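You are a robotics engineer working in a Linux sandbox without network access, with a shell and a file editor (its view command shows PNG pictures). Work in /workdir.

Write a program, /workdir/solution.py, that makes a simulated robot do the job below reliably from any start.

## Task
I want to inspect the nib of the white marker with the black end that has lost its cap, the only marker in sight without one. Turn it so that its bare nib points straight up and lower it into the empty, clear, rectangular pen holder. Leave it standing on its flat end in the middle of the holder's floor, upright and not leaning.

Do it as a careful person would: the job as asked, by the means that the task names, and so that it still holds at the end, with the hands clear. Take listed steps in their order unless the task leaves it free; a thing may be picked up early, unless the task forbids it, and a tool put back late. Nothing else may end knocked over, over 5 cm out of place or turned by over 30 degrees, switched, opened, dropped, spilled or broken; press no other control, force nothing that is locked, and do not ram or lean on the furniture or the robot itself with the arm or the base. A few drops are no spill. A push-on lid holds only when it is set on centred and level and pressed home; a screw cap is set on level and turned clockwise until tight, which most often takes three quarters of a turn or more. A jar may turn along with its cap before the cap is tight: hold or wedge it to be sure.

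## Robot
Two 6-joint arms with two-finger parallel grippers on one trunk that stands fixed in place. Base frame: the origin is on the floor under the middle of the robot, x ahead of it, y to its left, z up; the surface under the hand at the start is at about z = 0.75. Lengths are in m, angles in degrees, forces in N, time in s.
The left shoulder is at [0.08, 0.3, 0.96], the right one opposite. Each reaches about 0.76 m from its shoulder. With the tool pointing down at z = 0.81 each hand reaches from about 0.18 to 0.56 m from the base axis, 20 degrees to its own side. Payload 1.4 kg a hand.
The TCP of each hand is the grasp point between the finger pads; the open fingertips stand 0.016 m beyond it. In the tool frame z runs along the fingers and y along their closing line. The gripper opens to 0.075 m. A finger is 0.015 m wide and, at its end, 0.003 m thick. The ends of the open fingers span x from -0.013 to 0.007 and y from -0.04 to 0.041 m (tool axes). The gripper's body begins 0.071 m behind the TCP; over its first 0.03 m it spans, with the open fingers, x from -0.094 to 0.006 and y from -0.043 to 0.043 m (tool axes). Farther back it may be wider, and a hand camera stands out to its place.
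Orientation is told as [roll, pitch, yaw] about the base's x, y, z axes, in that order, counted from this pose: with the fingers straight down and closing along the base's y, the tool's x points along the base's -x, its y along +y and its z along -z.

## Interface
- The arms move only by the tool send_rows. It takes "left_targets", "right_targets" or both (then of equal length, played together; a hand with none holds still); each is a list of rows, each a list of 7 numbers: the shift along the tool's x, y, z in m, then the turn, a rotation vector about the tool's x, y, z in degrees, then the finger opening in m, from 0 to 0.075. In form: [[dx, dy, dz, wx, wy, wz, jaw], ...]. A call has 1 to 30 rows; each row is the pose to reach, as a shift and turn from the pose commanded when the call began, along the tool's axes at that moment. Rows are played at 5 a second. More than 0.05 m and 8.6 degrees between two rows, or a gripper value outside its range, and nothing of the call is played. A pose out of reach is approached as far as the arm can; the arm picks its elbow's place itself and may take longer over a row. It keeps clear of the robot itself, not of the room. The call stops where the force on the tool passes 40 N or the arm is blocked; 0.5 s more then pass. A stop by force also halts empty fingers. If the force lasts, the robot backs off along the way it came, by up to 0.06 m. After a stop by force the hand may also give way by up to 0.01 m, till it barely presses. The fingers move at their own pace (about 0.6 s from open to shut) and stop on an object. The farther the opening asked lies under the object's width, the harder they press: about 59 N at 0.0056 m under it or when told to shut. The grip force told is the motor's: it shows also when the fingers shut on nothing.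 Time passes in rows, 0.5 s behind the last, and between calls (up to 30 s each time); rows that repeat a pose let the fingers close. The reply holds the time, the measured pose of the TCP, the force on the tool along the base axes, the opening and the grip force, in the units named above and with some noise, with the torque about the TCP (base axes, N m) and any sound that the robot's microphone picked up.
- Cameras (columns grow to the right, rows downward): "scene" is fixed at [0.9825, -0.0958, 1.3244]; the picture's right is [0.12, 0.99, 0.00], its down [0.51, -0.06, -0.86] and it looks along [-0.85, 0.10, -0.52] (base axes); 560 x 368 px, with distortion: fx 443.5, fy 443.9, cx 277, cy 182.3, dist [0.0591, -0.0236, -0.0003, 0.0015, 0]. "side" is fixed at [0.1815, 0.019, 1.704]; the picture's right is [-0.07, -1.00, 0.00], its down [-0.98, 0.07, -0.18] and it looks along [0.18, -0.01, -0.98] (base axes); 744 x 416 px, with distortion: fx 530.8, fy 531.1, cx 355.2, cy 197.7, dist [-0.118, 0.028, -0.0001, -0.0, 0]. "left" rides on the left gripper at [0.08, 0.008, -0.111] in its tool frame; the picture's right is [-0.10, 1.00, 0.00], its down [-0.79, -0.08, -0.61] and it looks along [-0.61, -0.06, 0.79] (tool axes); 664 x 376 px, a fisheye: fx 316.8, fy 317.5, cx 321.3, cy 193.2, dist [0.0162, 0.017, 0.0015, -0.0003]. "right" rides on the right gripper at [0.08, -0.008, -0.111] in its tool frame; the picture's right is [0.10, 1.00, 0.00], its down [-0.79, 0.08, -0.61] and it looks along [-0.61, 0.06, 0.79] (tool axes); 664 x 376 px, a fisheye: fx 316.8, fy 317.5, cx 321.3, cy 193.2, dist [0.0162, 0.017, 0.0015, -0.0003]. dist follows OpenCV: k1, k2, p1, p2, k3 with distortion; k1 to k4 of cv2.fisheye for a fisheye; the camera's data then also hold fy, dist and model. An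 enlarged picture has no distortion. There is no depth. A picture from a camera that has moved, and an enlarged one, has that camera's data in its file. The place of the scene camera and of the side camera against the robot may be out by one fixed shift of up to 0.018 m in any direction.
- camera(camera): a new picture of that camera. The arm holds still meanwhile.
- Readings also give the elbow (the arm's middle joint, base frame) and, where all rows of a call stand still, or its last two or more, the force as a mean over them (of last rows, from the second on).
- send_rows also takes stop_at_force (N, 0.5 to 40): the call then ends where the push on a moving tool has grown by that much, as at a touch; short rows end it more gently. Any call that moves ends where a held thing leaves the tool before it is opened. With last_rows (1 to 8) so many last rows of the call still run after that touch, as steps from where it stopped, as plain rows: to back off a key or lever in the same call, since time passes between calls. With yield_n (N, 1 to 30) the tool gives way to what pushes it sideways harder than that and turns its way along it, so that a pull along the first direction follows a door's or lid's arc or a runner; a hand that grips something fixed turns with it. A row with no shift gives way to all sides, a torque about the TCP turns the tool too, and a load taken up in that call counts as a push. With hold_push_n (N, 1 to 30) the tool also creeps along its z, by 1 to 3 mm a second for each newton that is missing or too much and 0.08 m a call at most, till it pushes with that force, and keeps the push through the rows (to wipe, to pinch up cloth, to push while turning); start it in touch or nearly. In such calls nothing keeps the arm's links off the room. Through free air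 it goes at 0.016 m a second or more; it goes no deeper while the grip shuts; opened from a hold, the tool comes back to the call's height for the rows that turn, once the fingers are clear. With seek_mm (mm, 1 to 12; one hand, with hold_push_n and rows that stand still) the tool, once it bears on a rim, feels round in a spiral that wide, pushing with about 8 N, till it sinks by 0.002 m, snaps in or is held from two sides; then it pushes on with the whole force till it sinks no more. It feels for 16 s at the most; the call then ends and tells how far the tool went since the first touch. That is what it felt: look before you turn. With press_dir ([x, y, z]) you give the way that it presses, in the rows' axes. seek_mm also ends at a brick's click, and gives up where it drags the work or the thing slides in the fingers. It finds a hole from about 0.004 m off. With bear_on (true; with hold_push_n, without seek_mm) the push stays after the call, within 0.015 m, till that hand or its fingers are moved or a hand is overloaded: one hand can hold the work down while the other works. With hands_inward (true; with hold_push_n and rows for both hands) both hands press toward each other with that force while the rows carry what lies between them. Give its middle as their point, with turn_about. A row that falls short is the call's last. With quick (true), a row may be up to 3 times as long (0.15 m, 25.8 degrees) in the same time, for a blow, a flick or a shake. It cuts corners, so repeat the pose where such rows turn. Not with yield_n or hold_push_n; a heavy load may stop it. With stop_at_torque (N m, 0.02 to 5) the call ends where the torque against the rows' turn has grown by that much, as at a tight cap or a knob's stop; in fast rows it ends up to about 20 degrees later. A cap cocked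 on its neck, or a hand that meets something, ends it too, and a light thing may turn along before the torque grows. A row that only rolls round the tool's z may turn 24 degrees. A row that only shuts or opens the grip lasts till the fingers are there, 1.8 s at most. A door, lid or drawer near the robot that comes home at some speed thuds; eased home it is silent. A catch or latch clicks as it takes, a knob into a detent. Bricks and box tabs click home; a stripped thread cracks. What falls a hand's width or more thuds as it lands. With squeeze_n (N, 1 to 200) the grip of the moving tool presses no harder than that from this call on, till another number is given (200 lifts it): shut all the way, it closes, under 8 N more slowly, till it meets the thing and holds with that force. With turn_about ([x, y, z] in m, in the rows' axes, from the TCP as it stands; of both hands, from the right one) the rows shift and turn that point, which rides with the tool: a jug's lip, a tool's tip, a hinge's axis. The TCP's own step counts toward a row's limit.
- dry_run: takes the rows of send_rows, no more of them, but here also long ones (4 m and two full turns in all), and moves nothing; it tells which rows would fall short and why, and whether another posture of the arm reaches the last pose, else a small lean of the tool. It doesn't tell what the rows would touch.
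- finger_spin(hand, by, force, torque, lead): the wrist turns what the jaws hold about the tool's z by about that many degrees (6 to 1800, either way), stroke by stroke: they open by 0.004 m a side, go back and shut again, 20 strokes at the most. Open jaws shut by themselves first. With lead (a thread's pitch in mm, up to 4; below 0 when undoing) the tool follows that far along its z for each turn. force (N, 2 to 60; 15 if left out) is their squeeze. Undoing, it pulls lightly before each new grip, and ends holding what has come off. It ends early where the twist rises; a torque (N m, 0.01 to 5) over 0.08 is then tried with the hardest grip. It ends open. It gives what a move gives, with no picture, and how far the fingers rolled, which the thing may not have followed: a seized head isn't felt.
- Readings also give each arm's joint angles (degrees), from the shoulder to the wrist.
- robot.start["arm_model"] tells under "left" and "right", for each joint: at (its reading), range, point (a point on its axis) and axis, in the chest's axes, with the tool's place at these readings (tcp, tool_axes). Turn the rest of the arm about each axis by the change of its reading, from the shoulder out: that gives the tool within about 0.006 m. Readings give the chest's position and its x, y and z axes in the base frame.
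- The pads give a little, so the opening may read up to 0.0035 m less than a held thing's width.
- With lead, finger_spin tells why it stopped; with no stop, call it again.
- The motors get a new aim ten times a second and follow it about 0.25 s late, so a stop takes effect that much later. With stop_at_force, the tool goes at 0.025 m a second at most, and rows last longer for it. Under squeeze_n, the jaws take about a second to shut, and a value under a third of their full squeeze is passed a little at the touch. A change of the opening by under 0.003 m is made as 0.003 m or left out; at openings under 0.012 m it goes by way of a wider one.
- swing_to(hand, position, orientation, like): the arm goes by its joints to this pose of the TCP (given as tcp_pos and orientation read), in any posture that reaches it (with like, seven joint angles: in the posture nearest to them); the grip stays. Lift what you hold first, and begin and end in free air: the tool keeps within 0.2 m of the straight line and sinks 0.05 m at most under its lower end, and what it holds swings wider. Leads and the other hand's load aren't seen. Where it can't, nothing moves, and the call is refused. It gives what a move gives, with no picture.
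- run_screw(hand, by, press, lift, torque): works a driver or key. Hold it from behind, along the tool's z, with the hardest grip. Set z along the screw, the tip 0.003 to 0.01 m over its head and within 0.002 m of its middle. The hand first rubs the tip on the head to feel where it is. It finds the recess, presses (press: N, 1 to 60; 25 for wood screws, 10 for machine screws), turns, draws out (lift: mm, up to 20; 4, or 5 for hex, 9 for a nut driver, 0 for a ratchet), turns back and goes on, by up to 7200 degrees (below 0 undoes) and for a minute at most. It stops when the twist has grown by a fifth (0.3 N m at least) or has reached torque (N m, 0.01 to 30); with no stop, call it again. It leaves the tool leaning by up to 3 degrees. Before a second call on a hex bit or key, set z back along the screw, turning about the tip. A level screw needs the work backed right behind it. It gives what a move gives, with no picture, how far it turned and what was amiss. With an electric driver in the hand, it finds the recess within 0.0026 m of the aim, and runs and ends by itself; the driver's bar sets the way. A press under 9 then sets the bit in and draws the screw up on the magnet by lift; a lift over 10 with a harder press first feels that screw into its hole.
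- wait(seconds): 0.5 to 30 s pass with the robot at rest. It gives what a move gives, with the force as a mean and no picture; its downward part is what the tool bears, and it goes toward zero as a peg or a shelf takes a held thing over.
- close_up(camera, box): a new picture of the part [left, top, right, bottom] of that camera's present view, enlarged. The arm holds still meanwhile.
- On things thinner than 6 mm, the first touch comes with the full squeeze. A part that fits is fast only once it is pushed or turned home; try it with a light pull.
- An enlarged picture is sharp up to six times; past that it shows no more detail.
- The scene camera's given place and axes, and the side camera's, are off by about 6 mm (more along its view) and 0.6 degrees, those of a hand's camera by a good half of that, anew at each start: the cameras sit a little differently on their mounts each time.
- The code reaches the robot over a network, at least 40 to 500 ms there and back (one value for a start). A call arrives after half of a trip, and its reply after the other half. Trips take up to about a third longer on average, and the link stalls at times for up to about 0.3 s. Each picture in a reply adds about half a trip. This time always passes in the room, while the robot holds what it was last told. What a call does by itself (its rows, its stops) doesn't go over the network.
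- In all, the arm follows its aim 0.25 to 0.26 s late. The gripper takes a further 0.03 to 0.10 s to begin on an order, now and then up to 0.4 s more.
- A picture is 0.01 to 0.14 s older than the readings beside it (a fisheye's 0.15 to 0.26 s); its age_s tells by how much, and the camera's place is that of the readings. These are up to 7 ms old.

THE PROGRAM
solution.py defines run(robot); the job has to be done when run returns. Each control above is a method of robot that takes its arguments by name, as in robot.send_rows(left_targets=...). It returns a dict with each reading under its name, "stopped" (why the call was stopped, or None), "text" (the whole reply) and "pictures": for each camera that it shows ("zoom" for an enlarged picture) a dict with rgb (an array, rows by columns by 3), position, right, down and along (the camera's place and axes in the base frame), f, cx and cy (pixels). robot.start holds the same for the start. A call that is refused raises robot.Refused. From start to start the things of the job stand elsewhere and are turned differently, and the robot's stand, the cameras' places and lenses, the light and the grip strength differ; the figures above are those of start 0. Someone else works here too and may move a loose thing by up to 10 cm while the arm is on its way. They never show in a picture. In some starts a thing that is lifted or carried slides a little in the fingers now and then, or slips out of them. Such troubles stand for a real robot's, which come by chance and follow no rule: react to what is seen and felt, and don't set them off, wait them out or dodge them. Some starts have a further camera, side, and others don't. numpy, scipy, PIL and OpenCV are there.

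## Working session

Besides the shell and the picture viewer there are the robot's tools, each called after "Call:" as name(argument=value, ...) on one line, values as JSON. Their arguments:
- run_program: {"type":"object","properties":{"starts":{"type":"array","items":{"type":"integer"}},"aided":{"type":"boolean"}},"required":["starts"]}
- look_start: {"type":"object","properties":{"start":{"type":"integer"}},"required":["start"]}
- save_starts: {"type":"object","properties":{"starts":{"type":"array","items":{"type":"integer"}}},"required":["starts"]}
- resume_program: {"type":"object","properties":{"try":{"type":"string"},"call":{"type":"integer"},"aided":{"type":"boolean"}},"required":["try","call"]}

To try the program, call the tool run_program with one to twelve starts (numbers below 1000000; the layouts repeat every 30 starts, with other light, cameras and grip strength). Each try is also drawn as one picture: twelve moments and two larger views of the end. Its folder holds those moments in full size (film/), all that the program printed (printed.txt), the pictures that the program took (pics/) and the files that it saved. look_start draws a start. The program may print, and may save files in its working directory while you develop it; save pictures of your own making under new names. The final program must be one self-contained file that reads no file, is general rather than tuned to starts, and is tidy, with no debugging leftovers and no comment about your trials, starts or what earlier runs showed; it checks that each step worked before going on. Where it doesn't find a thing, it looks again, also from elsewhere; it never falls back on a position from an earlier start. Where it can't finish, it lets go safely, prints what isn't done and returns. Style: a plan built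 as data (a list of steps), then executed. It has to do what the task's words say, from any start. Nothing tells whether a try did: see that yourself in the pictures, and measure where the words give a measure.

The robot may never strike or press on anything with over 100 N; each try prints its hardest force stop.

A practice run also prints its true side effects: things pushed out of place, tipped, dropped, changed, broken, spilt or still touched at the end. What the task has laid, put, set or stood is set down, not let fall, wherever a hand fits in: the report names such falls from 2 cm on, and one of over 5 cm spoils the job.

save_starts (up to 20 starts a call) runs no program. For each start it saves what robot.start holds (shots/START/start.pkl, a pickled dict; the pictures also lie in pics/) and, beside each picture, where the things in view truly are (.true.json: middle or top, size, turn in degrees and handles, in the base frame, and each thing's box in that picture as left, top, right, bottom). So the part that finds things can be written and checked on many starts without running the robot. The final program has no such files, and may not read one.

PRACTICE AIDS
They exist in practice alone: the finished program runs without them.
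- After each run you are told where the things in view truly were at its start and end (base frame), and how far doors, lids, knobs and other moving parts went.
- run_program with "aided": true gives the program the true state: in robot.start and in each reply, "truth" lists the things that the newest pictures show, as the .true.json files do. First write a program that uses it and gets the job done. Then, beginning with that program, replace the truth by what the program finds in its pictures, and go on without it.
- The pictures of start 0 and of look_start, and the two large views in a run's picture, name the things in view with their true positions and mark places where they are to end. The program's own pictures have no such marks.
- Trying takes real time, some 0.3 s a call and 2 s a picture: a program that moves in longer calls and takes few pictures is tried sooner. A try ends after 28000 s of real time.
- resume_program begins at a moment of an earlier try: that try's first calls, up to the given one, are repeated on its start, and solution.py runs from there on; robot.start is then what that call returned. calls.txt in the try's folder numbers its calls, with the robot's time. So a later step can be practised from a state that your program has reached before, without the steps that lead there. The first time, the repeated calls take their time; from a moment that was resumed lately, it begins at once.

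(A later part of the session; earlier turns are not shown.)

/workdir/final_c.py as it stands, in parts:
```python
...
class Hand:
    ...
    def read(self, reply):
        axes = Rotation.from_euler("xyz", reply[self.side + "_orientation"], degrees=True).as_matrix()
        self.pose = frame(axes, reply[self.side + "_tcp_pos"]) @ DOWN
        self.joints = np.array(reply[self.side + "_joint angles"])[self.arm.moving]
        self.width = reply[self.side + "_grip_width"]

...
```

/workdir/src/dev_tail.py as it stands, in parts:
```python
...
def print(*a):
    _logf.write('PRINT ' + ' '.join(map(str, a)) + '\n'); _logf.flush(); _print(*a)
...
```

Call:
run_program(starts=[63023,183000,213001,243006,273008,303009,333023,363028], aided=false)

```text
start 63023: the program ran to its end; ended at 117 s after 91 calls; force stops 0; side effects: none; picture: runs/033_start63023/film.png
truly, at the start (base frame, m): black dry-wipe marker middle [0.457, 0.087, 0.758], turned -167.0 degrees; pen holder middle [0.487, -0.058, 0.801], turned -168.0 degrees; right desk drawer middle [0.529, -0.17, 0.652], slid to 0.0 (shut 0.0, open 0.32); scale tare key middle [0.673, 0.335, 0.766], slid to -0.0 (shut 0.0, open 0.002); charging pad middle [0.65, -0.485, 0.754], turned -90.0 degrees; scale power key middle [0.688, 0.446, 0.766], slid to -0.0 (shut 0.0, open 0.002); desk scale middle [0.756, 0.38, 0.759], turned -98.0 degrees; exercise book's left page middle [0.739, 0.099, 0.754], its own corners [[0.627, 0.154, 0.753], [0.644, 0.017, 0.752], [0.852, 0.044, 0.752], [0.835, 0.18, 0.756]], 100% lying open; exercise book cover middle [0.74, 0.097, 0.752], turned to 0.0 degrees (shut 180.0, open 0.0); charging pad lead middle [0.751, -0.528, 0.752]
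truly, at the end (base frame, m): black dry-wipe marker middle [0.49, -0.057, 0.817], turned -5.0 degrees; pen holder middle [0.487, -0.058, 0.801], turned -168.0 degrees; scale tare key middle [0.673, 0.335, 0.766], slid to -0.0 (shut 0.0, open 0.002); charging pad middle [0.65, -0.485, 0.754], turned -90.0 degrees; scale power key middle [0.688, 0.446, 0.766], slid to -0.0 (shut 0.0, open 0.002); right desk drawer middle [0.529, -0.17, 0.652], slid to 0.0 (shut 0.0, open 0.32); desk scale middle [0.756, 0.38, 0.759], turned -98.0 degrees
truly, parts that move: right desk drawer slides from 0 (shut) to 320 (open) mm: 0 at the start, 0 to 0 on the way, 0 at the end; scale tare key slides from 0 (shut) to 2 (open) mm: -0 at the start, -0 to -0 on the way, -0 at the end; scale power key slides from 0 (shut) to 2 (open) mm: -0 at the start, -0 to -0 on the way, -0 at the end; exercise book cover turns from 180 (shut) to 0 (open) degrees: 0 at the start, 0 to 0 on the way, 0 at the end; controller pairing button slides from 0 (shut) to 2 (open) mm: -0 at the start, -0 to -0 on the way, -0 at the end
The marker stands nib up in the middle of the pen holder.

start 183000: the program ran to its end; ended at 119 s after 78 calls; force stops 0; side effects: none; picture: runs/033_start183000/film.png
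truly, at the start (base frame, m): black dry-wipe marker middle [0.457, 0.087, 0.758], turned -167.0 degrees; pen holder middle [0.388, -0.131, 0.801], turned -145.0 degrees; right desk drawer middle [0.529, -0.17, 0.652], slid to 0.0 (shut 0.0, open 0.32); scale tare key middle [0.673, 0.335, 0.766], slid to -0.0 (shut 0.0, open 0.002); charging pad middle [0.65, -0.485, 0.754], turned -90.0 degrees; scale power key middle [0.688, 0.446, 0.766], slid to -0.0 (shut 0.0, open 0.002); desk scale middle [0.756, 0.38, 0.759], turned -98.0 degrees; exercise book's left page middle [0.739, 0.099, 0.754], its own corners [[0.627, 0.154, 0.753], [0.644, 0.017, 0.752], [0.852, 0.044, 0.752], [0.835, 0.18, 0.756]], 100% lying open; exercise book cover middle [0.74, 0.097, 0.752], turned to 0.0 degrees (shut 180.0, open 0.0); charging pad lead middle [0.751, -0.528, 0.752]
truly, at the end (base frame, m): black dry-wipe marker middle [0.39, -0.131, 0.817], turned 75.0 degrees; pen holder middle [0.388, -0.131, 0.801], turned -145.0 degrees; scale tare key middle [0.673, 0.335, 0.766], slid to -0.0 (shut 0.0, open 0.002); scale power key middle [0.688, 0.446, 0.766], slid to -0.0 (shut 0.0, open 0.002); charging pad middle [0.65, -0.485, 0.754], turned -90.0 degrees; right desk drawer middle [0.529, -0.17, 0.652], slid to 0.0 (shut 0.0, open 0.32); desk scale middle [0.756, 0.38, 0.759], turned -98.0 degrees
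truly, parts that move: right desk drawer slides from 0 (shut) to 320 (open) mm: 0 at the start, 0 to 0 on the way, 0 at the end; scale tare key slides from 0 (shut) to 2 (open) mm: -0 at the start, -0 to -0 on the way, -0 at the end; scale power key slides from 0 (shut) to 2 (open) mm: -0 at the start, -0 to -0 on the way, -0 at the end; exercise book cover turns from 180 (shut) to 0 (open) degrees: 0 at the start, 0 to 0 on the way, 0 at the end
The marker stands nib up in the middle of the pen holder.

start 213001: the program ran to its end; ended at 108 s after 70 calls; force stops 0; side effects: none; picture: runs/033_start213001/film.png
truly, at the start (base frame, m): black dry-wipe marker middle [0.407, 0.137, 0.758], turned -167.0 degrees; pen holder middle [0.509, -0.054, 0.801], turned -47.0 degrees; scale tare key middle [0.623, 0.385, 0.766], slid to -0.0 (shut 0.0, open 0.002); charging pad middle [0.6, -0.435, 0.754], turned -90.0 degrees; scale power key middle [0.638, 0.496, 0.766], slid to -0.0 (shut 0.0, open 0.002); exercise book's left page middle [0.689, 0.149, 0.754], its own corners [[0.577, 0.204, 0.753], [0.594, 0.067, 0.752], [0.802, 0.094, 0.752], [0.785, 0.23, 0.756]], 100% lying open; exercise book cover middle [0.69, 0.147, 0.752], turned to 0.0 degrees (shut 180.0, open 0.0); desk scale middle [0.706, 0.43, 0.759], turned -98.0 degrees; charging pad lead middle [0.701, -0.478, 0.752]; exercise book middle [0.707, 0.009, 0.752], turned -83.0 degrees; exercise book's right page middle [0.707, 0.01, 0.754], its own corners [[0.594, 0.066, 0.752], [0.611, -0.071, 0.754], [0.82, -0.045, 0.753], [0.802, 0.092, 0.752]], 100% lying open
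truly, at the end (base frame, m): black dry-wipe marker middle [0.51, -0.055, 0.817], turned 82.0 degrees; pen holder middle [0.509, -0.054, 0.801], turned -47.0 degrees; scale tare key middle [0.623, 0.385, 0.766], slid to -0.0 (shut 0.0, open 0.002); charging pad middle [0.6, -0.435, 0.754], turned -90.0 degrees; scale power key middle [0.638, 0.496, 0.766], slid to -0.0 (shut 0.0, open 0.002); exercise book's left page middle [0.689, 0.149, 0.754], its own corners [[0.577, 0.204, 0.753], [0.594, 0.067, 0.752], [0.802, 0.094, 0.752], [0.785, 0.23, 0.756]], 100% lying open; desk scale middle [0.706, 0.43, 0.759], turned -98.0 degrees; exercise book cover middle [0.69, 0.147, 0.752], turned to 0.0 degrees (shut 180.0, open 0.0); charging pad lead middle [0.701, -0.478, 0.752]
truly, parts that move: scale tare key slides from 0 (shut) to 2 (open) mm: -0 at the start, -0 to -0 on the way, -0 at the end; scale power key slides from 0 (shut) to 2 (open) mm: -0 at the start, -0 to -0 on the way, -0 at the end; exercise book cover turns from 180 (shut) to 0 (open) degrees: 0 at the start, 0 to 0 on the way, 0 at the end; thumb stick turns from 0 (shut) to 20 (open) degrees: 0 at the start, 0 to 0 on the way, 0 at the end; controller back button slides from 0 (shut) to 2 (open) mm: -0 at the start, -0 to -0 on the way, -0 at the end; controller power button slides from 0 (shut) to 2 (open) mm: -0 at the start, -0 to -0 on the way, -0 at the end
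The marker stands nib up in the middle of the pen holder.

start 243006: the program ran to its end; ended at 116 s after 80 calls; force stops 0; side effects: none; picture: runs/033_start243006/film.png
truly, at the start (base frame, m): black dry-wipe marker middle [0.457, 0.037, 0.758], turned -167.0 degrees; pen holder middle [0.473, -0.072, 0.801], turned -34.0 degrees; scale tare key middle [0.673, 0.285, 0.766], slid to -0.0 (shut 0.0, open 0.002); scale power key middle [0.688, 0.396, 0.766], slid to -0.0 (shut 0.0, open 0.002); charging pad middle [0.65, -0.535, 0.754], turned -90.0 degrees; desk scale middle [0.756, 0.33, 0.759], turned -98.0 degrees; exercise book's right page middle [0.757, -0.09, 0.754], its own corners [[0.644, -0.034, 0.752], [0.661, -0.171, 0.754], [0.87, -0.145, 0.753], [0.852, -0.008, 0.752]], 100% lying open; exercise book middle [0.757, -0.091, 0.752], turned -83.0 degrees; exercise book's left page middle [0.739, 0.049, 0.754], its own corners [[0.627, 0.104, 0.753], [0.644, -0.033, 0.752], [0.852, -0.006, 0.752], [0.835, 0.13, 0.756]], 100% lying open; exercise book cover middle [0.74, 0.047, 0.752], turned to 0.0 degrees (shut 180.0, open 0.0)
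truly, at the end (base frame, m): black dry-wipe marker middle [0.476, -0.072, 0.817], turned 106.0 degrees; pen holder middle [0.473, -0.072, 0.801], turned -34.0 degrees; scale tare key middle [0.673, 0.285, 0.766], slid to -0.0 (shut 0.0, open 0.002); scale power key middle [0.688, 0.396, 0.766], slid to -0.0 (shut 0.0, open 0.002); charging pad middle [0.65, -0.535, 0.754], turned -90.0 degrees; desk scale middle [0.756, 0.33, 0.759], turned -98.0 degrees
truly, parts that move: scale tare key slides from 0 (shut) to 2 (open) mm: -0 at the start, -0 to -0 on the way, -0 at the end; scale power key slides from 0 (shut) to 2 (open) mm: -0 at the start, -0 to -0 on the way, -0 at the end; exercise book cover turns from 180 (shut) to 0 (open) degrees: 0 at the start, 0 to 0 on the way, 0 at the end
The marker stands nib up in the middle of the pen holder.

start 273008: the program ran to its end; ended at 119 s after 81 calls; force stops 0; side effects: none; picture: runs/033_start273008/film.png
truly, at the start (base frame, m): black dry-wipe marker middle [0.457, 0.137, 0.758], turned -167.0 degrees; pen holder middle [0.386, -0.106, 0.801], turned 44.0 degrees; scale tare key middle [0.673, 0.385, 0.766], slid to -0.0 (shut 0.0, open 0.002); charging pad middle [0.65, -0.435, 0.754], turned -90.0 degrees; scale power key middle [0.688, 0.496, 0.766], slid to -0.0 (shut 0.0, open 0.002); exercise book's left page middle [0.739, 0.149, 0.754], its own corners [[0.627, 0.204, 0.753], [0.644, 0.067, 0.752], [0.852, 0.094, 0.752], [0.835, 0.23, 0.756]], 100% lying open; exercise book cover middle [0.74, 0.147, 0.752], turned to 0.0 degrees (shut 180.0, open 0.0); desk scale middle [0.756, 0.43, 0.759], turned -98.0 degrees; charging pad lead middle [0.751, -0.478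, 0.752]
truly, at the end (base frame, m): black dry-wipe marker middle [0.388, -0.106, 0.817], turned 25.0 degrees; pen holder middle [0.386, -0.106, 0.801], turned 44.0 degrees; scale tare key middle [0.673, 0.385, 0.766], slid to -0.0 (shut 0.0, open 0.002); charging pad middle [0.65, -0.435, 0.754], turned -90.0 degrees; scale power key middle [0.688, 0.496, 0.766], slid to -0.0 (shut 0.0, open 0.002)
truly, parts that move: scale tare key slides from 0 (shut) to 2 (open) mm: -0 at the start, -0 to -0 on the way, -0 at the end; scale power key slides from 0 (shut) to 2 (open) mm: -0 at the start, -0 to -0 on the way, -0 at the end; exercise book cover turns from 180 (shut) to 0 (open) degrees: 0 at the start, 0 to 0 on the way, 0 at the end; right desk drawer slides from 0 (shut) to 320 (open) mm: 0 at the start, 0 to 0 on the way, 0 at the end
The marker stands nib up in the middle of the pen holder.

start 303009: the program ran to its end; ended at 103 s after 75 calls; force stops 0; side effects: none; picture: runs/033_start303009/film.png
truly, at the start (base frame, m): black dry-wipe marker middle [0.457, 0.087, 0.758], turned -167.0 degrees; pen holder middle [0.513, -0.03, 0.801], turned -43.0 degrees; scale tare key middle [0.673, 0.335, 0.766], slid to -0.0 (shut 0.0, open 0.002); charging pad middle [0.65, -0.485, 0.754], turned -90.0 degrees; scale power key middle [0.688, 0.446, 0.766], slid to -0.0 (shut 0.0, open 0.002); desk scale middle [0.756, 0.38, 0.759], turned -98.0 degrees; exercise book's left page middle [0.739, 0.099, 0.754], its own corners [[0.627, 0.154, 0.753], [0.644, 0.017, 0.752], [0.852, 0.044, 0.752], [0.835, 0.18, 0.756]], 100% lying open; exercise book cover middle [0.74, 0.097, 0.752], turned to 0.0 degrees (shut 180.0,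 open 0.0); charging pad lead middle [0.751, -0.528, 0.752]
truly, at the end (base frame, m): black dry-wipe marker middle [0.516, -0.029, 0.817], turned 150.0 degrees; pen holder middle [0.513, -0.03, 0.801], turned -43.0 degrees; scale tare key middle [0.673, 0.335, 0.766], slid to -0.0 (shut 0.0, open 0.002); scale power key middle [0.688, 0.446, 0.766], slid to -0.0 (shut 0.0, open 0.002); charging pad middle [0.65, -0.485, 0.754], turned -90.0 degrees; desk scale middle [0.756, 0.38, 0.759], turned -98.0 degrees
truly, parts that move: scale tare key slides from 0 (shut) to 2 (open) mm: -0 at the start, -0 to -0 on the way, -0 at the end; scale power key slides from 0 (shut) to 2 (open) mm: -0 at the start, -0 to -0 on the way, -0 at the end; exercise book cover turns from 180 (shut) to 0 (open) degrees: 0 at the start, 0 to 0 on the way, 0 at the end; controller back button slides from 0 (shut) to 2 (open) mm: -0 at the start, -0 to -0 on the way, -0 at the end; controller pairing button slides from 0 (shut) to 2 (open) mm: -0 at the start, -0 to -0 on the way, -0 at the end; thumb stick turns from 0 (shut) to 20 (open) degrees: 0 at the start, 0 to 0 on the way, 0 at the end
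The marker stands nib up in the middle of the pen holder.

start 333023: the program ran to its end; ended at 101 s after 69 calls; force stops 0; side effects: none; picture: runs/033_start333023/film.png
truly, at the start (base frame, m): black dry-wipe marker middle [0.457, 0.087, 0.758], turned -167.0 degrees; pen holder middle [0.487, -0.058, 0.801], turned -168.0 degrees; scale tare key middle [0.673, 0.335, 0.766], slid to -0.0 (shut 0.0, open 0.002); charging pad middle [0.65, -0.485, 0.754], turned -90.0 degrees; scale power key middle [0.688, 0.446, 0.766], slid to -0.0 (shut 0.0, open 0.002); desk scale middle [0.756, 0.38, 0.759], turned -98.0 degrees; exercise book's left page middle [0.739, 0.099, 0.754], its own corners [[0.627, 0.154, 0.753], [0.644, 0.017, 0.752], [0.852, 0.044, 0.752], [0.835, 0.18, 0.756]], 100% lying open; exercise book cover middle [0.74, 0.097, 0.752], turned to 0.0 degrees (shut 180.0, open 0.0); charging pad lead middle [0.751, -0.528, 0.752]
truly, at the end (base frame, m): black dry-wipe marker middle [0.488, -0.056, 0.817], turned -5.0 degrees; pen holder middle [0.487, -0.058, 0.801], turned -168.0 degrees; scale tare key middle [0.673, 0.335, 0.766], slid to -0.0 (shut 0.0, open 0.002); charging pad middle [0.65, -0.485, 0.754], turned -90.0 degrees; scale power key middle [0.688, 0.446, 0.766], slid to -0.0 (shut 0.0, open 0.002); desk scale middle [0.756, 0.38, 0.759], turned -98.0 degrees
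truly, parts that move: scale tare key slides from 0 (shut) to 2 (open) mm: -0 at the start, -0 to -0 on the way, -0 at the end; scale power key slides from 0 (shut) to 2 (open) mm: -0 at the start, -0 to -0 on the way, -0 at the end; exercise book cover turns from 180 (shut) to 0 (open) degrees: 0 at the start, 0 to 0 on the way, 0 at the end; controller back button slides from 0 (shut) to 2 (open) mm: -0 at the start, -0 to -0 on the way, -0 at the end; controller pairing button slides from 0 (shut) to 2 (open) mm: -0 at the start, -0 to -0 on the way, -0 at the end
The marker stands nib up in the middle of the pen holder.

start 363028: the program ran to its end; ended at 97 s after 76 calls; force stops 0; side effects: none; picture: runs/033_start363028/film.png
truly, at the start (base frame, m): black dry-wipe marker middle [0.507, 0.137, 0.758], turned -167.0 degrees; pen holder middle [0.449, -0.104, 0.801], turned -86.0 degrees; right desk drawer middle [0.579, -0.12, 0.652], slid to 0.0 (shut 0.0, open 0.32); charging pad middle [0.7, -0.435, 0.754], turned -90.0 degrees; scale tare key middle [0.723, 0.385, 0.766], slid to -0.0 (shut 0.0, open 0.002); scale power key middle [0.738, 0.496, 0.766], slid to -0.0 (shut 0.0, open 0.002); left desk drawer middle [0.579, 0.6, 0.652], slid to 0.0 (shut 0.0, open 0.32); exercise book's left page middle [0.789, 0.149, 0.754], its own corners [[0.677, 0.204, 0.753], [0.694, 0.067, 0.752], [0.902, 0.094, 0.752], [0.885, 0.23, 0.756]], 100% lying open; exercise book cover middle [0.79, 0.147, 0.752], turned to 0.0 degrees (shut 180.0, open 0.0); desk scale middle [0.806, 0.43, 0.759], turned -98.0 degrees
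truly, at the end (base frame, m): black dry-wipe marker middle [0.451, -0.103, 0.817], turned 77.0 degrees; pen holder middle [0.449, -0.104, 0.801], turned -86.0 degrees; scale tare key middle [0.723, 0.385, 0.766], slid to -0.0 (shut 0.0, open 0.002); charging pad middle [0.7, -0.435, 0.754], turned -90.0 degrees
truly, parts that move: right desk drawer slides from 0 (shut) to 320 (open) mm: 0 at the start, 0 to 0 on the way, 0 at the end; scale tare key slides from 0 (shut) to 2 (open) mm: -0 at the start, -0 to -0 on the way, -0 at the end; scale power key slides from 0 (shut) to 2 (open) mm: -0 at the start, -0 to -0 on the way, -0 at the end; left desk drawer slides from 0 (shut) to 320 (open) mm: 0 at the start, 0 to 0 on the way, 0 at the end; exercise book cover turns from 180 (shut) to 0 (open) degrees: 0 at the start, 0 to 0 on the way, 0 at the end
The marker stands nib up in the middle of the pen holder.
```

```bash
cd /workdir; cmp solution.py final_c.py && echo same
```

```text
same
```

Call:
run_program(starts=[393002,423007,453011,483012,513014,543016,573018,603026], aided=false)

```text
start 393002: the program ran to its end; ended at 115 s after 79 calls; force stops 0; side effects: none; picture: runs/034_start393002/film.png
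truly, at the start (base frame, m): black dry-wipe marker middle [0.457, 0.037, 0.758], turned -167.0 degrees; pen holder middle [0.436, -0.241, 0.801], turned -28.0 degrees; scale tare key middle [0.673, 0.285, 0.766], slid to -0.0 (shut 0.0, open 0.002); scale power key middle [0.688, 0.396, 0.766], slid to -0.0 (shut 0.0, open 0.002); charging pad middle [0.65, -0.535, 0.754], turned -90.0 degrees; desk scale middle [0.756, 0.33, 0.759], turned -98.0 degrees; exercise book's right page middle [0.757, -0.09, 0.754], its own corners [[0.644, -0.034, 0.752], [0.661, -0.171, 0.754], [0.87, -0.145, 0.753], [0.852, -0.008, 0.752]], 100% lying open; exercise book middle [0.757, -0.091, 0.752], turned -83.0 degrees; exercise book's left page middle [0.739, 0.049, 0.754], its own corners [[0.627, 0.104, 0.753], [0.644, -0.033, 0.752], [0.852, -0.006, 0.752], [0.835, 0.13, 0.756]], 100% lying open; exercise book cover middle [0.74, 0.047, 0.752], turned to 0.0 degrees (shut 180.0, open 0.0)
truly, at the end (base frame, m): black dry-wipe marker middle [0.437, -0.241, 0.817], turned 158.0 degrees; pen holder middle [0.436, -0.241, 0.801], turned -28.0 degrees; scale tare key middle [0.673, 0.285, 0.766], slid to -0.0 (shut 0.0, open 0.002); scale power key middle [0.688, 0.396, 0.766], slid to -0.0 (shut 0.0, open 0.002); charging pad middle [0.65, -0.535, 0.754], turned -90.0 degrees; desk scale middle [0.756, 0.33, 0.759], turned -98.0 degrees
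truly, parts that move: scale tare key slides from 0 (shut) to 2 (open) mm: -0 at the start, -0 to -0 on the way, -0 at the end; scale power key slides from 0 (shut) to 2 (open) mm: -0 at the start, -0 to -0 on the way, -0 at the end; exercise book cover turns from 180 (shut) to 0 (open) degrees: 0 at the start, 0 to 0 on the way, 0 at the end; right desk drawer slides from 0 (shut) to 320 (open) mm: 0 at the start, 0 to 0 on the way, 0 at the end
The marker stands nib up in the middle of the pen holder.

start 423007: the program ran to its end; ended at 94 s after 64 calls; force stops 0; side effects: none; picture: runs/034_start423007/film.png
truly, at the start (base frame, m): black dry-wipe marker middle [0.507, 0.087, 0.758], turned -167.0 degrees; pen holder middle [0.477, -0.129, 0.801], turned -120.0 degrees; right desk drawer middle [0.579, -0.17, 0.652], slid to 0.0 (shut 0.0, open 0.32); scale tare key middle [0.723, 0.335, 0.766], slid to -0.0 (shut 0.0, open 0.002); charging pad middle [0.7, -0.485, 0.754], turned -90.0 degrees; left desk drawer middle [0.579, 0.55, 0.652], slid to 0.0 (shut 0.0, open 0.32); scale power key middle [0.738, 0.446, 0.766], slid to -0.0 (shut 0.0, open 0.002); desk scale middle [0.806, 0.38, 0.759], turned -98.0 degrees
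truly, at the end (base frame, m): black dry-wipe marker middle [0.478, -0.128, 0.817], turned 78.0 degrees; pen holder middle [0.477, -0.129, 0.801], turned -120.0 degrees; scale tare key middle [0.723, 0.335, 0.766], slid to -0.0 (shut 0.0, open 0.002); right desk drawer middle [0.579, -0.17, 0.652], slid to 0.0 (shut 0.0, open 0.32); charging pad middle [0.7, -0.485, 0.754], turned -90.0 degrees; scale power key middle [0.738, 0.446, 0.766], slid to -0.0 (shut 0.0, open 0.002)
truly, parts that move: right desk drawer slides from 0 (shut) to 320 (open) mm: 0 at the start, 0 to 0 on the way, 0 at the end; scale tare key slides from 0 (shut) to 2 (open) mm: -0 at the start, -0 to -0 on the way, -0 at the end; left desk drawer slides from 0 (shut) to 320 (open) mm: 0 at the start, 0 to 0 on the way, 0 at the end; scale power key slides from 0 (shut) to 2 (open) mm: -0 at the start, -0 to -0 on the way, -0 at the end; exercise book cover turns from 180 (shut) to 0 (open) degrees: 0 at the start, 0 to 0 on the way, 0 at the end
The marker stands nib up in the middle of the pen holder.

start 453011: the program ran to its end; ended at 138 s after 80 calls; force stops 0; side effects: none; picture: runs/034_start453011/film.png
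truly, at the start (base frame, m): black dry-wipe marker middle [0.407, 0.137, 0.758], turned -167.0 degrees; pen holder middle [0.417, -0.118, 0.801], turned 142.0 degrees; scale tare key middle [0.623, 0.385, 0.766], slid to -0.0 (shut 0.0, open 0.002); charging pad middle [0.6, -0.435, 0.754], turned -90.0 degrees; scale power key middle [0.638, 0.496, 0.766], slid to -0.0 (shut 0.0, open 0.002); exercise book's left page middle [0.689, 0.149, 0.754], its own corners [[0.577, 0.204, 0.753], [0.594, 0.067, 0.752], [0.802, 0.094, 0.752], [0.785, 0.23, 0.756]], 100% lying open; exercise book cover middle [0.69, 0.147, 0.752], turned to 0.0 degrees (shut 180.0, open 0.0); desk scale middle [0.706, 0.43, 0.759], turned -98.0 degrees; charging pad lead middle [0.701, -0.478, 0.752]; exercise book middle [0.707, 0.009, 0.752], turned -83.0 degrees; exercise book's right page middle [0.707, 0.01, 0.754], its own corners [[0.594, 0.066, 0.752], [0.611, -0.071, 0.754], [0.82, -0.045, 0.753], [0.802, 0.092, 0.752]], 100% lying open
truly, at the end (base frame, m): black dry-wipe marker middle [0.417, -0.116, 0.817], turned 34.0 degrees; pen holder middle [0.417, -0.118, 0.801], turned 142.0 degrees; scale tare key middle [0.623, 0.385, 0.766], slid to -0.0 (shut 0.0, open 0.002); charging pad middle [0.6, -0.435, 0.754], turned -90.0 degrees; scale power key middle [0.638, 0.496, 0.766], slid to -0.0 (shut 0.0, open 0.002); exercise book's left page middle [0.689, 0.149, 0.754], its own corners [[0.577, 0.204, 0.753], [0.594, 0.067, 0.752], [0.802, 0.094, 0.752], [0.785, 0.23, 0.756]], 100% lying open; desk scale middle [0.706, 0.43, 0.759], turned -98.0 degrees; exercise book cover middle [0.69, 0.147, 0.752], turned to 0.0 degrees (shut 180.0, open 0.0); charging pad lead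 middle [0.701, -0.478, 0.752]
truly, parts that move: scale tare key slides from 0 (shut) to 2 (open) mm: -0 at the start, -0 to -0 on the way, -0 at the end; scale power key slides from 0 (shut) to 2 (open) mm: -0 at the start, -0 to -0 on the way, -0 at the end; exercise book cover turns from 180 (shut) to 0 (open) degrees: 0 at the start, 0 to 0 on the way, 0 at the end; thumb stick turns from 0 (shut) to 20 (open) degrees: 0 at the start, 0 to 0 on the way, 0 at the end; right desk drawer slides from 0 (shut) to 320 (open) mm: 0 at the start, 0 to 0 on the way, 0 at the end
The marker stands nib up in the middle of the pen holder.

start 483012: the program ran to its end; ended at 109 s after 78 calls; force stops 0; side effects: none; picture: runs/034_start483012/film.png
truly, at the start (base frame, m): black dry-wipe marker middle [0.407, 0.087, 0.758], turned -167.0 degrees; pen holder middle [0.466, -0.003, 0.801], turned 142.0 degrees; scale tare key middle [0.623, 0.335, 0.766], slid to -0.0 (shut 0.0, open 0.002); charging pad middle [0.6, -0.485, 0.754], turned -90.0 degrees; scale power key middle [0.638, 0.446, 0.766], slid to -0.0 (shut 0.0, open 0.002); desk scale middle [0.706, 0.38, 0.759], turned -98.0 degrees; exercise book's left page middle [0.689, 0.099, 0.754], its own corners [[0.577, 0.154, 0.753], [0.594, 0.017, 0.752], [0.802, 0.044, 0.752], [0.785, 0.18, 0.756]], 100% lying open; exercise book cover middle [0.69, 0.097, 0.752], turned to 0.0 degrees (shut 180.0, open 0.0); charging pad lead middle [0.701, -0.528, 0.752]; exercise book's right page middle [0.707, -0.04, 0.754], its own corners [[0.594, 0.016, 0.752], [0.611, -0.121, 0.754], [0.82, -0.095, 0.753], [0.802, 0.042, 0.752]], 100% lying open; exercise book middle [0.707, -0.041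, 0.752], turned -83.0 degrees; game controller middle [0.812, -0.237, 0.768], turned -90.0 degrees
truly, at the end (base frame, m): black dry-wipe marker middle [0.468, -0.002, 0.817], turned 112.0 degrees; pen holder middle [0.466, -0.003, 0.801], turned 142.0 degrees; scale tare key middle [0.623, 0.335, 0.766], slid to -0.0 (shut 0.0, open 0.002); charging pad middle [0.6, -0.485, 0.754], turned -90.0 degrees; scale power key middle [0.638, 0.446, 0.766], slid to -0.0 (shut 0.0, open 0.002); desk scale middle [0.706, 0.38, 0.759], turned -98.0 degrees; exercise book's left page middle [0.689, 0.099, 0.754], its own corners [[0.577, 0.154, 0.753], [0.594, 0.017, 0.752], [0.802, 0.044, 0.752], [0.785, 0.18, 0.756]], 100% lying open; exercise book cover middle [0.69, 0.097, 0.752], turned to 0.0 degrees (shut 180.0, open 0.0)
truly, parts that move: scale tare key slides from 0 (shut) to 2 (open) mm: -0 at the start, -0 to -0 on the way, -0 at the end; scale power key slides from 0 (shut) to 2 (open) mm: -0 at the start, -0 to -0 on the way, -0 at the end; exercise book cover turns from 180 (shut) to 0 (open) degrees: 0 at the start, 0 to 0 on the way, 0 at the end; controller back button slides from 0 (shut) to 2 (open) mm: -0 at the start, -0 to -0 on the way, -0 at the end; controller pairing button slides from 0 (shut) to 2 (open) mm: -0 at the start, -0 to -0 on the way, -0 at the end
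The marker stands nib up in the middle of the pen holder.

start 513014: the program ran to its end; ended at 122 s after 71 calls; force stops 0; side effects: none; picture: runs/034_start513014/film.png
truly, at the start (base frame, m): black dry-wipe marker middle [0.507, 0.037, 0.758], turned -167.0 degrees; pen holder middle [0.519, -0.075, 0.801], turned 83.0 degrees; right desk drawer middle [0.579, -0.22, 0.652], slid to 0.0 (shut 0.0, open 0.32); scale tare key middle [0.723, 0.285, 0.766], slid to -0.0 (shut 0.0, open 0.002); left desk drawer middle [0.579, 0.5, 0.652], slid to 0.0 (shut 0.0, open 0.32); scale power key middle [0.738, 0.396, 0.766], slid to -0.0 (shut 0.0, open 0.002); charging pad middle [0.7, -0.535, 0.754], turned -90.0 degrees; desk scale middle [0.806, 0.33, 0.759], turned -98.0 degrees
truly, at the end (base frame, m): black dry-wipe marker middle [0.52, -0.076, 0.817], turned 18.0 degrees; pen holder middle [0.519, -0.075, 0.801], turned 83.0 degrees; scale tare key middle [0.723, 0.285, 0.766], slid to -0.0 (shut 0.0, open 0.002); scale power key middle [0.738, 0.396, 0.766], slid to -0.0 (shut 0.0, open 0.002); right desk drawer middle [0.579, -0.22, 0.652], slid to 0.0 (shut 0.0, open 0.32)
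truly, parts that move: right desk drawer slides from 0 (shut) to 320 (open) mm: 0 at the start, 0 to 0 on the way, 0 at the end; scale tare key slides from 0 (shut) to 2 (open) mm: -0 at the start, -0 to -0 on the way, -0 at the end; left desk drawer slides from 0 (shut) to 320 (open) mm: 0 at the start, 0 to 0 on the way, 0 at the end; scale power key slides from 0 (shut) to 2 (open) mm: -0 at the start, -0 to -0 on the way, -0 at the end; exercise book cover turns from 180 (shut) to 0 (open) degrees: 0 at the start, 0 to 0 on the way, 0 at the end
The marker stands nib up in the middle of the pen holder.

start 543016: the program ran to its end; ended at 102 s after 91 calls; force stops 0; side effects: none; picture: runs/034_start543016/film.png
truly, at the start (base frame, m): black dry-wipe marker middle [0.457, 0.087, 0.758], turned -167.0 degrees; pen holder middle [0.493, -0.05, 0.801], turned -55.0 degrees; scale tare key middle [0.673, 0.335, 0.766], slid to -0.0 (shut 0.0, open 0.002); charging pad middle [0.65, -0.485, 0.754], turned -90.0 degrees; scale power key middle [0.688, 0.446, 0.766], slid to -0.0 (shut 0.0, open 0.002); desk scale middle [0.756, 0.38, 0.759], turned -98.0 degrees; exercise book's left page middle [0.739, 0.099, 0.754], its own corners [[0.627, 0.154, 0.753], [0.644, 0.017, 0.752], [0.852, 0.044, 0.752], [0.835, 0.18, 0.756]], 100% lying open; exercise book cover middle [0.74, 0.097, 0.752], turned to 0.0 degrees (shut 180.0, open 0.0); charging pad lead middle [0.751, -0.528, 0.752]
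truly, at the end (base frame, m): black dry-wipe marker middle [0.496, -0.047, 0.817], turned 15.0 degrees; pen holder middle [0.493, -0.05, 0.801], turned -55.0 degrees; scale tare key middle [0.673, 0.335, 0.766], slid to -0.0 (shut 0.0, open 0.002); scale power key middle [0.688, 0.446, 0.766], slid to -0.0 (shut 0.0, open 0.002); charging pad middle [0.65, -0.485, 0.754], turned -90.0 degrees; desk scale middle [0.756, 0.38, 0.759], turned -98.0 degrees
truly, parts that move: scale tare key slides from 0 (shut) to 2 (open) mm: -0 at the start, -0 to -0 on the way, -0 at the end; scale power key slides from 0 (shut) to 2 (open) mm: -0 at the start, -0 to -0 on the way, -0 at the end; exercise book cover turns from 180 (shut) to 0 (open) degrees: 0 at the start, 0 to 0 on the way, 0 at the end; controller back button slides from 0 (shut) to 2 (open) mm: -0 at the start, -0 to -0 on the way, -0 at the end
The marker stands nib up in the middle of the pen holder.

start 573018: the program ran to its end; ended at 133 s after 71 calls; force stops 0; side effects: none; picture: runs/034_start573018/film.png
truly, at the start (base frame, m): black dry-wipe marker middle [0.457, 0.087, 0.758], turned -167.0 degrees; pen holder middle [0.575, -0.017, 0.801], turned 81.0 degrees; scale tare key middle [0.673, 0.335, 0.766], slid to -0.0 (shut 0.0, open 0.002); charging pad middle [0.65, -0.485, 0.754], turned -90.0 degrees; scale power key middle [0.688, 0.446, 0.766], slid to -0.0 (shut 0.0, open 0.002); desk scale middle [0.756, 0.38, 0.759], turned -98.0 degrees; exercise book's left page middle [0.739, 0.099, 0.754], its own corners [[0.627, 0.154, 0.753], [0.644, 0.017, 0.752], [0.852, 0.044, 0.752], [0.835, 0.18, 0.756]], 100% lying open; exercise book cover middle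 [0.74, 0.097, 0.752], turned to 0.0 degrees (shut 180.0, open 0.0); charging pad lead middle [0.751, -0.528, 0.752]
truly, at the end (base frame, m): black dry-wipe marker middle [0.576, -0.018, 0.817], turned 81.0 degrees; pen holder middle [0.575, -0.017, 0.801], turned 81.0 degrees; scale tare key middle [0.673, 0.335, 0.766], slid to -0.0 (shut 0.0, open 0.002); scale power key middle [0.688, 0.446, 0.766], slid to -0.0 (shut 0.0, open 0.002); charging pad middle [0.65, -0.485, 0.754], turned -90.0 degrees; desk scale middle [0.756, 0.38, 0.759], turned -98.0 degrees
truly, parts that move: scale tare key slides from 0 (shut) to 2 (open) mm: -0 at the start, -0 to -0 on the way, -0 at the end; scale power key slides from 0 (shut) to 2 (open) mm: -0 at the start, -0 to -0 on the way, -0 at the end; exercise book cover turns from 180 (shut) to 0 (open) degrees: 0 at the start, 0 to 0 on the way, 0 at the end; thumb stick turns from 0 (shut) to 20 (open) degrees: 0 at the start, 0 to 0 on the way, 0 at the end; controller back button slides from 0 (shut) to 2 (open) mm: -0 at the start, -0 to -0 on the way, -0 at the end; controller pairing button slides from 0 (shut) to 2 (open) mm: -0 at the start, -0 to -0 on the way, -0 at the end
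The marker stands nib up in the middle of the pen holder.

start 603026: the program ran to its end; ended at 147 s after 77 calls; force stops 0; side effects: none; picture: runs/034_start603026/film.png
truly, at the start (base frame, m): black dry-wipe marker middle [0.457, 0.087, 0.758], turned -167.0 degrees; pen holder middle [0.461, -0.193, 0.801], turned 68.0 degrees; scale tare key middle [0.673, 0.335, 0.766], slid to -0.0 (shut 0.0, open 0.002); charging pad middle [0.65, -0.485, 0.754], turned -90.0 degrees; scale power key middle [0.688, 0.446, 0.766], slid to -0.0 (shut 0.0, open 0.002); desk scale middle [0.756, 0.38, 0.759], turned -98.0 degrees; exercise book's left page middle [0.739, 0.099, 0.754], its own corners [[0.627, 0.154, 0.753], [0.644, 0.017, 0.752], [0.852, 0.044, 0.752], [0.835, 0.18, 0.756]], 100% lying open; exercise book cover middle [0.74, 0.097, 0.752], turned to 0.0 degrees (shut 180.0, open 0.0); charging pad lead middle [0.751, -0.528, 0.752]
truly, at the end (base frame, m): black dry-wipe marker middle [0.461, -0.191, 0.817], turned 109.0 degrees; pen holder middle [0.461, -0.193, 0.801], turned 68.0 degrees; scale tare key middle [0.673, 0.335, 0.766], slid to -0.0 (shut 0.0, open 0.002); scale power key middle [0.688, 0.446, 0.766], slid to -0.0 (shut 0.0, open 0.002); charging pad middle [0.65, -0.485, 0.754], turned -90.0 degrees; desk scale middle [0.756, 0.38, 0.759], turned -98.0 degrees
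truly, parts that move: scale tare key slides from 0 (shut) to 2 (open) mm: -0 at the start, -0 to -0 on the way, -0 at the end; scale power key slides from 0 (shut) to 2 (open) mm: -0 at the start, -0 to -0 on the way, -0 at the end; exercise book cover turns from 180 (shut) to 0 (open) degrees: 0 at the start, 0 to 0 on the way, 0 at the end; right desk drawer slides from 0 (shut) to 320 (open) mm: 0 at the start, 0 to 0 on the way, 0 at the end; controller back button slides from 0 (shut) to 2 (open) mm: -0 at the start, -0 to -0 on the way, -0 at the end
The marker stands nib up in the middle of the pen holder.
```

```bash
cd /workdir && md5sum solution.py final_c.py && wc -l solution.py && ls runs | tail -20 && python3 -c "import ast;ast.parse(open('solution.py').read());print('ok')"
```

```text
d6caa55798547ed89c2fb19259a12e5b  solution.py
d6caa55798547ed89c2fb19259a12e5b  final_c.py
1372 solution.py
032_start46
032_start50
032_start52
032_start59
033_start183000
033_start213001
033_start243006
033_start273008
033_start303009
033_start333023
033_start363028
033_start63023
034_start393002
034_start423007
034_start453011
034_start483012
034_start513014
034_start543016
034_start573018
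034_start603026
ok
```

View /workdir/runs/034_start543016/film.png

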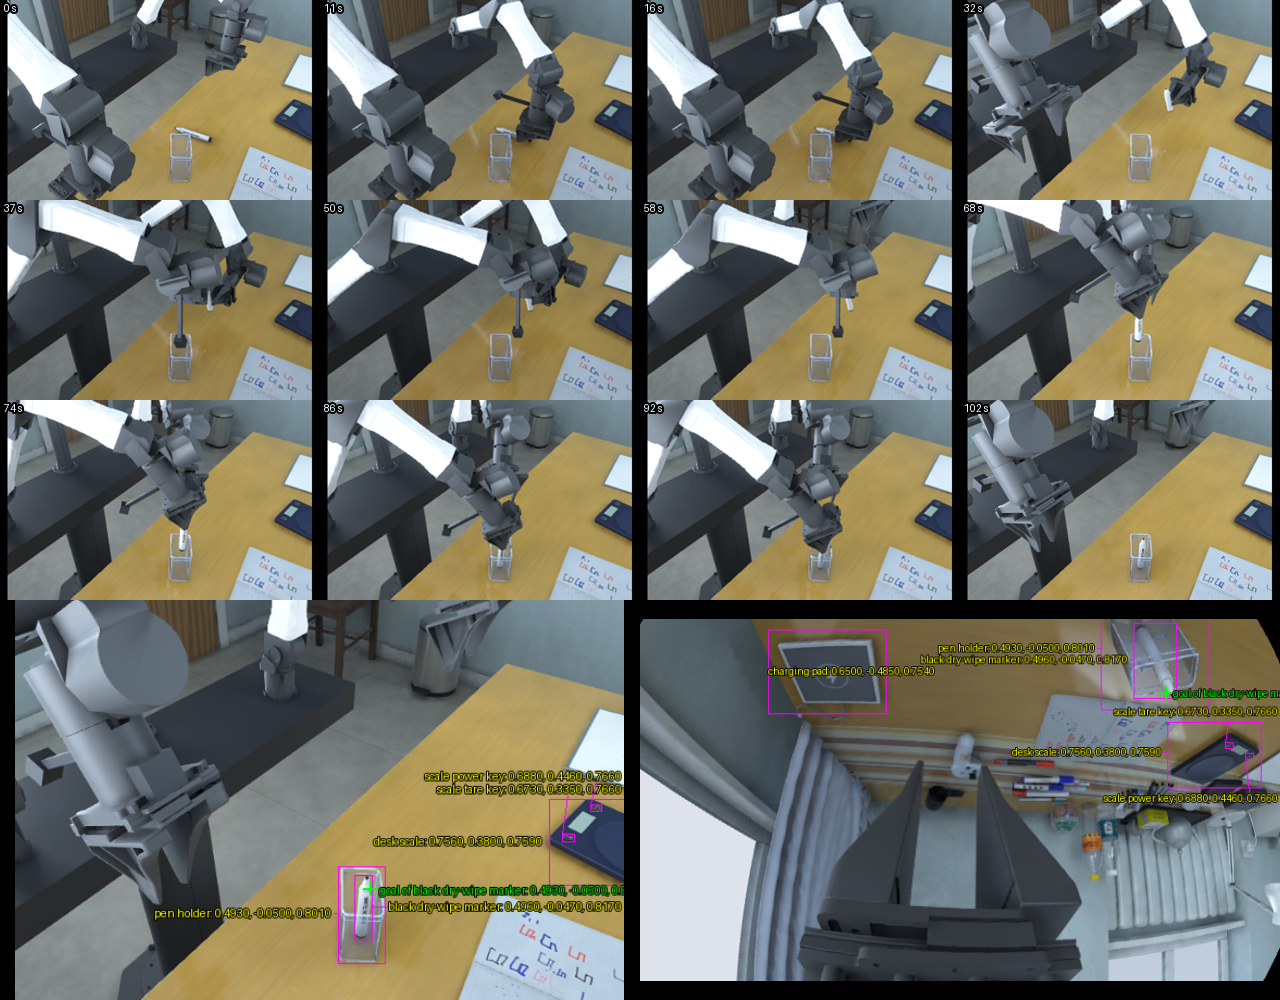

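```bash
cd /workdir && echo "--- file access / aids / leftovers in solution.py"; grep -nE "open\(|pickle|imwrite|imread|np\.(load|save)|truth|\.json|TODO|debug|start ?[0-9]+" solution.py; echo "--- imports"; grep -nE "^(import|from) " solution.py; echo "--- last lines printed by the final tries"; for d in runs/033_* runs/034_*; do echo "$d: $(tail -n 1 $d/printed.txt)"; done
```

```text
--- file access / aids / leftovers in solution.py
--- imports
13:from collections import namedtuple
14:from itertools import chain, product
16:import cv2
17:import numpy as np
18:from scipy.ndimage import gaussian_filter1d
19:from scipy.spatial.transform import Rotation
--- last lines printed by the final tries
runs/033_start183000: The marker stands nib up in the middle of the pen holder.
runs/033_start213001: The marker stands nib up in the middle of the pen holder.
runs/033_start243006: The marker stands nib up in the middle of the pen holder.
runs/033_start273008: The marker stands nib up in the middle of the pen holder.
runs/033_start303009: The marker stands nib up in the middle of the pen holder.
runs/033_start333023: The marker stands nib up in the middle of the pen holder.
runs/033_start363028: The marker stands nib up in the middle of the pen holder.
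runs/033_start63023: The marker stands nib up in the middle of the pen holder.
runs/034_start393002: The marker stands nib up in the middle of the pen holder.
runs/034_start423007: The marker stands nib up in the middle of the pen holder.
runs/034_start453011: The marker stands nib up in the middle of the pen holder.
runs/034_start483012: The marker stands nib up in the middle of the pen holder.
runs/034_start513014: The marker stands nib up in the middle of the pen holder.
runs/034_start543016: The marker stands nib up in the middle of the pen holder.
runs/034_start573018: The marker stands nib up in the middle of the pen holder.
runs/034_start603026: The marker stands nib up in the middle of the pen holder.
```

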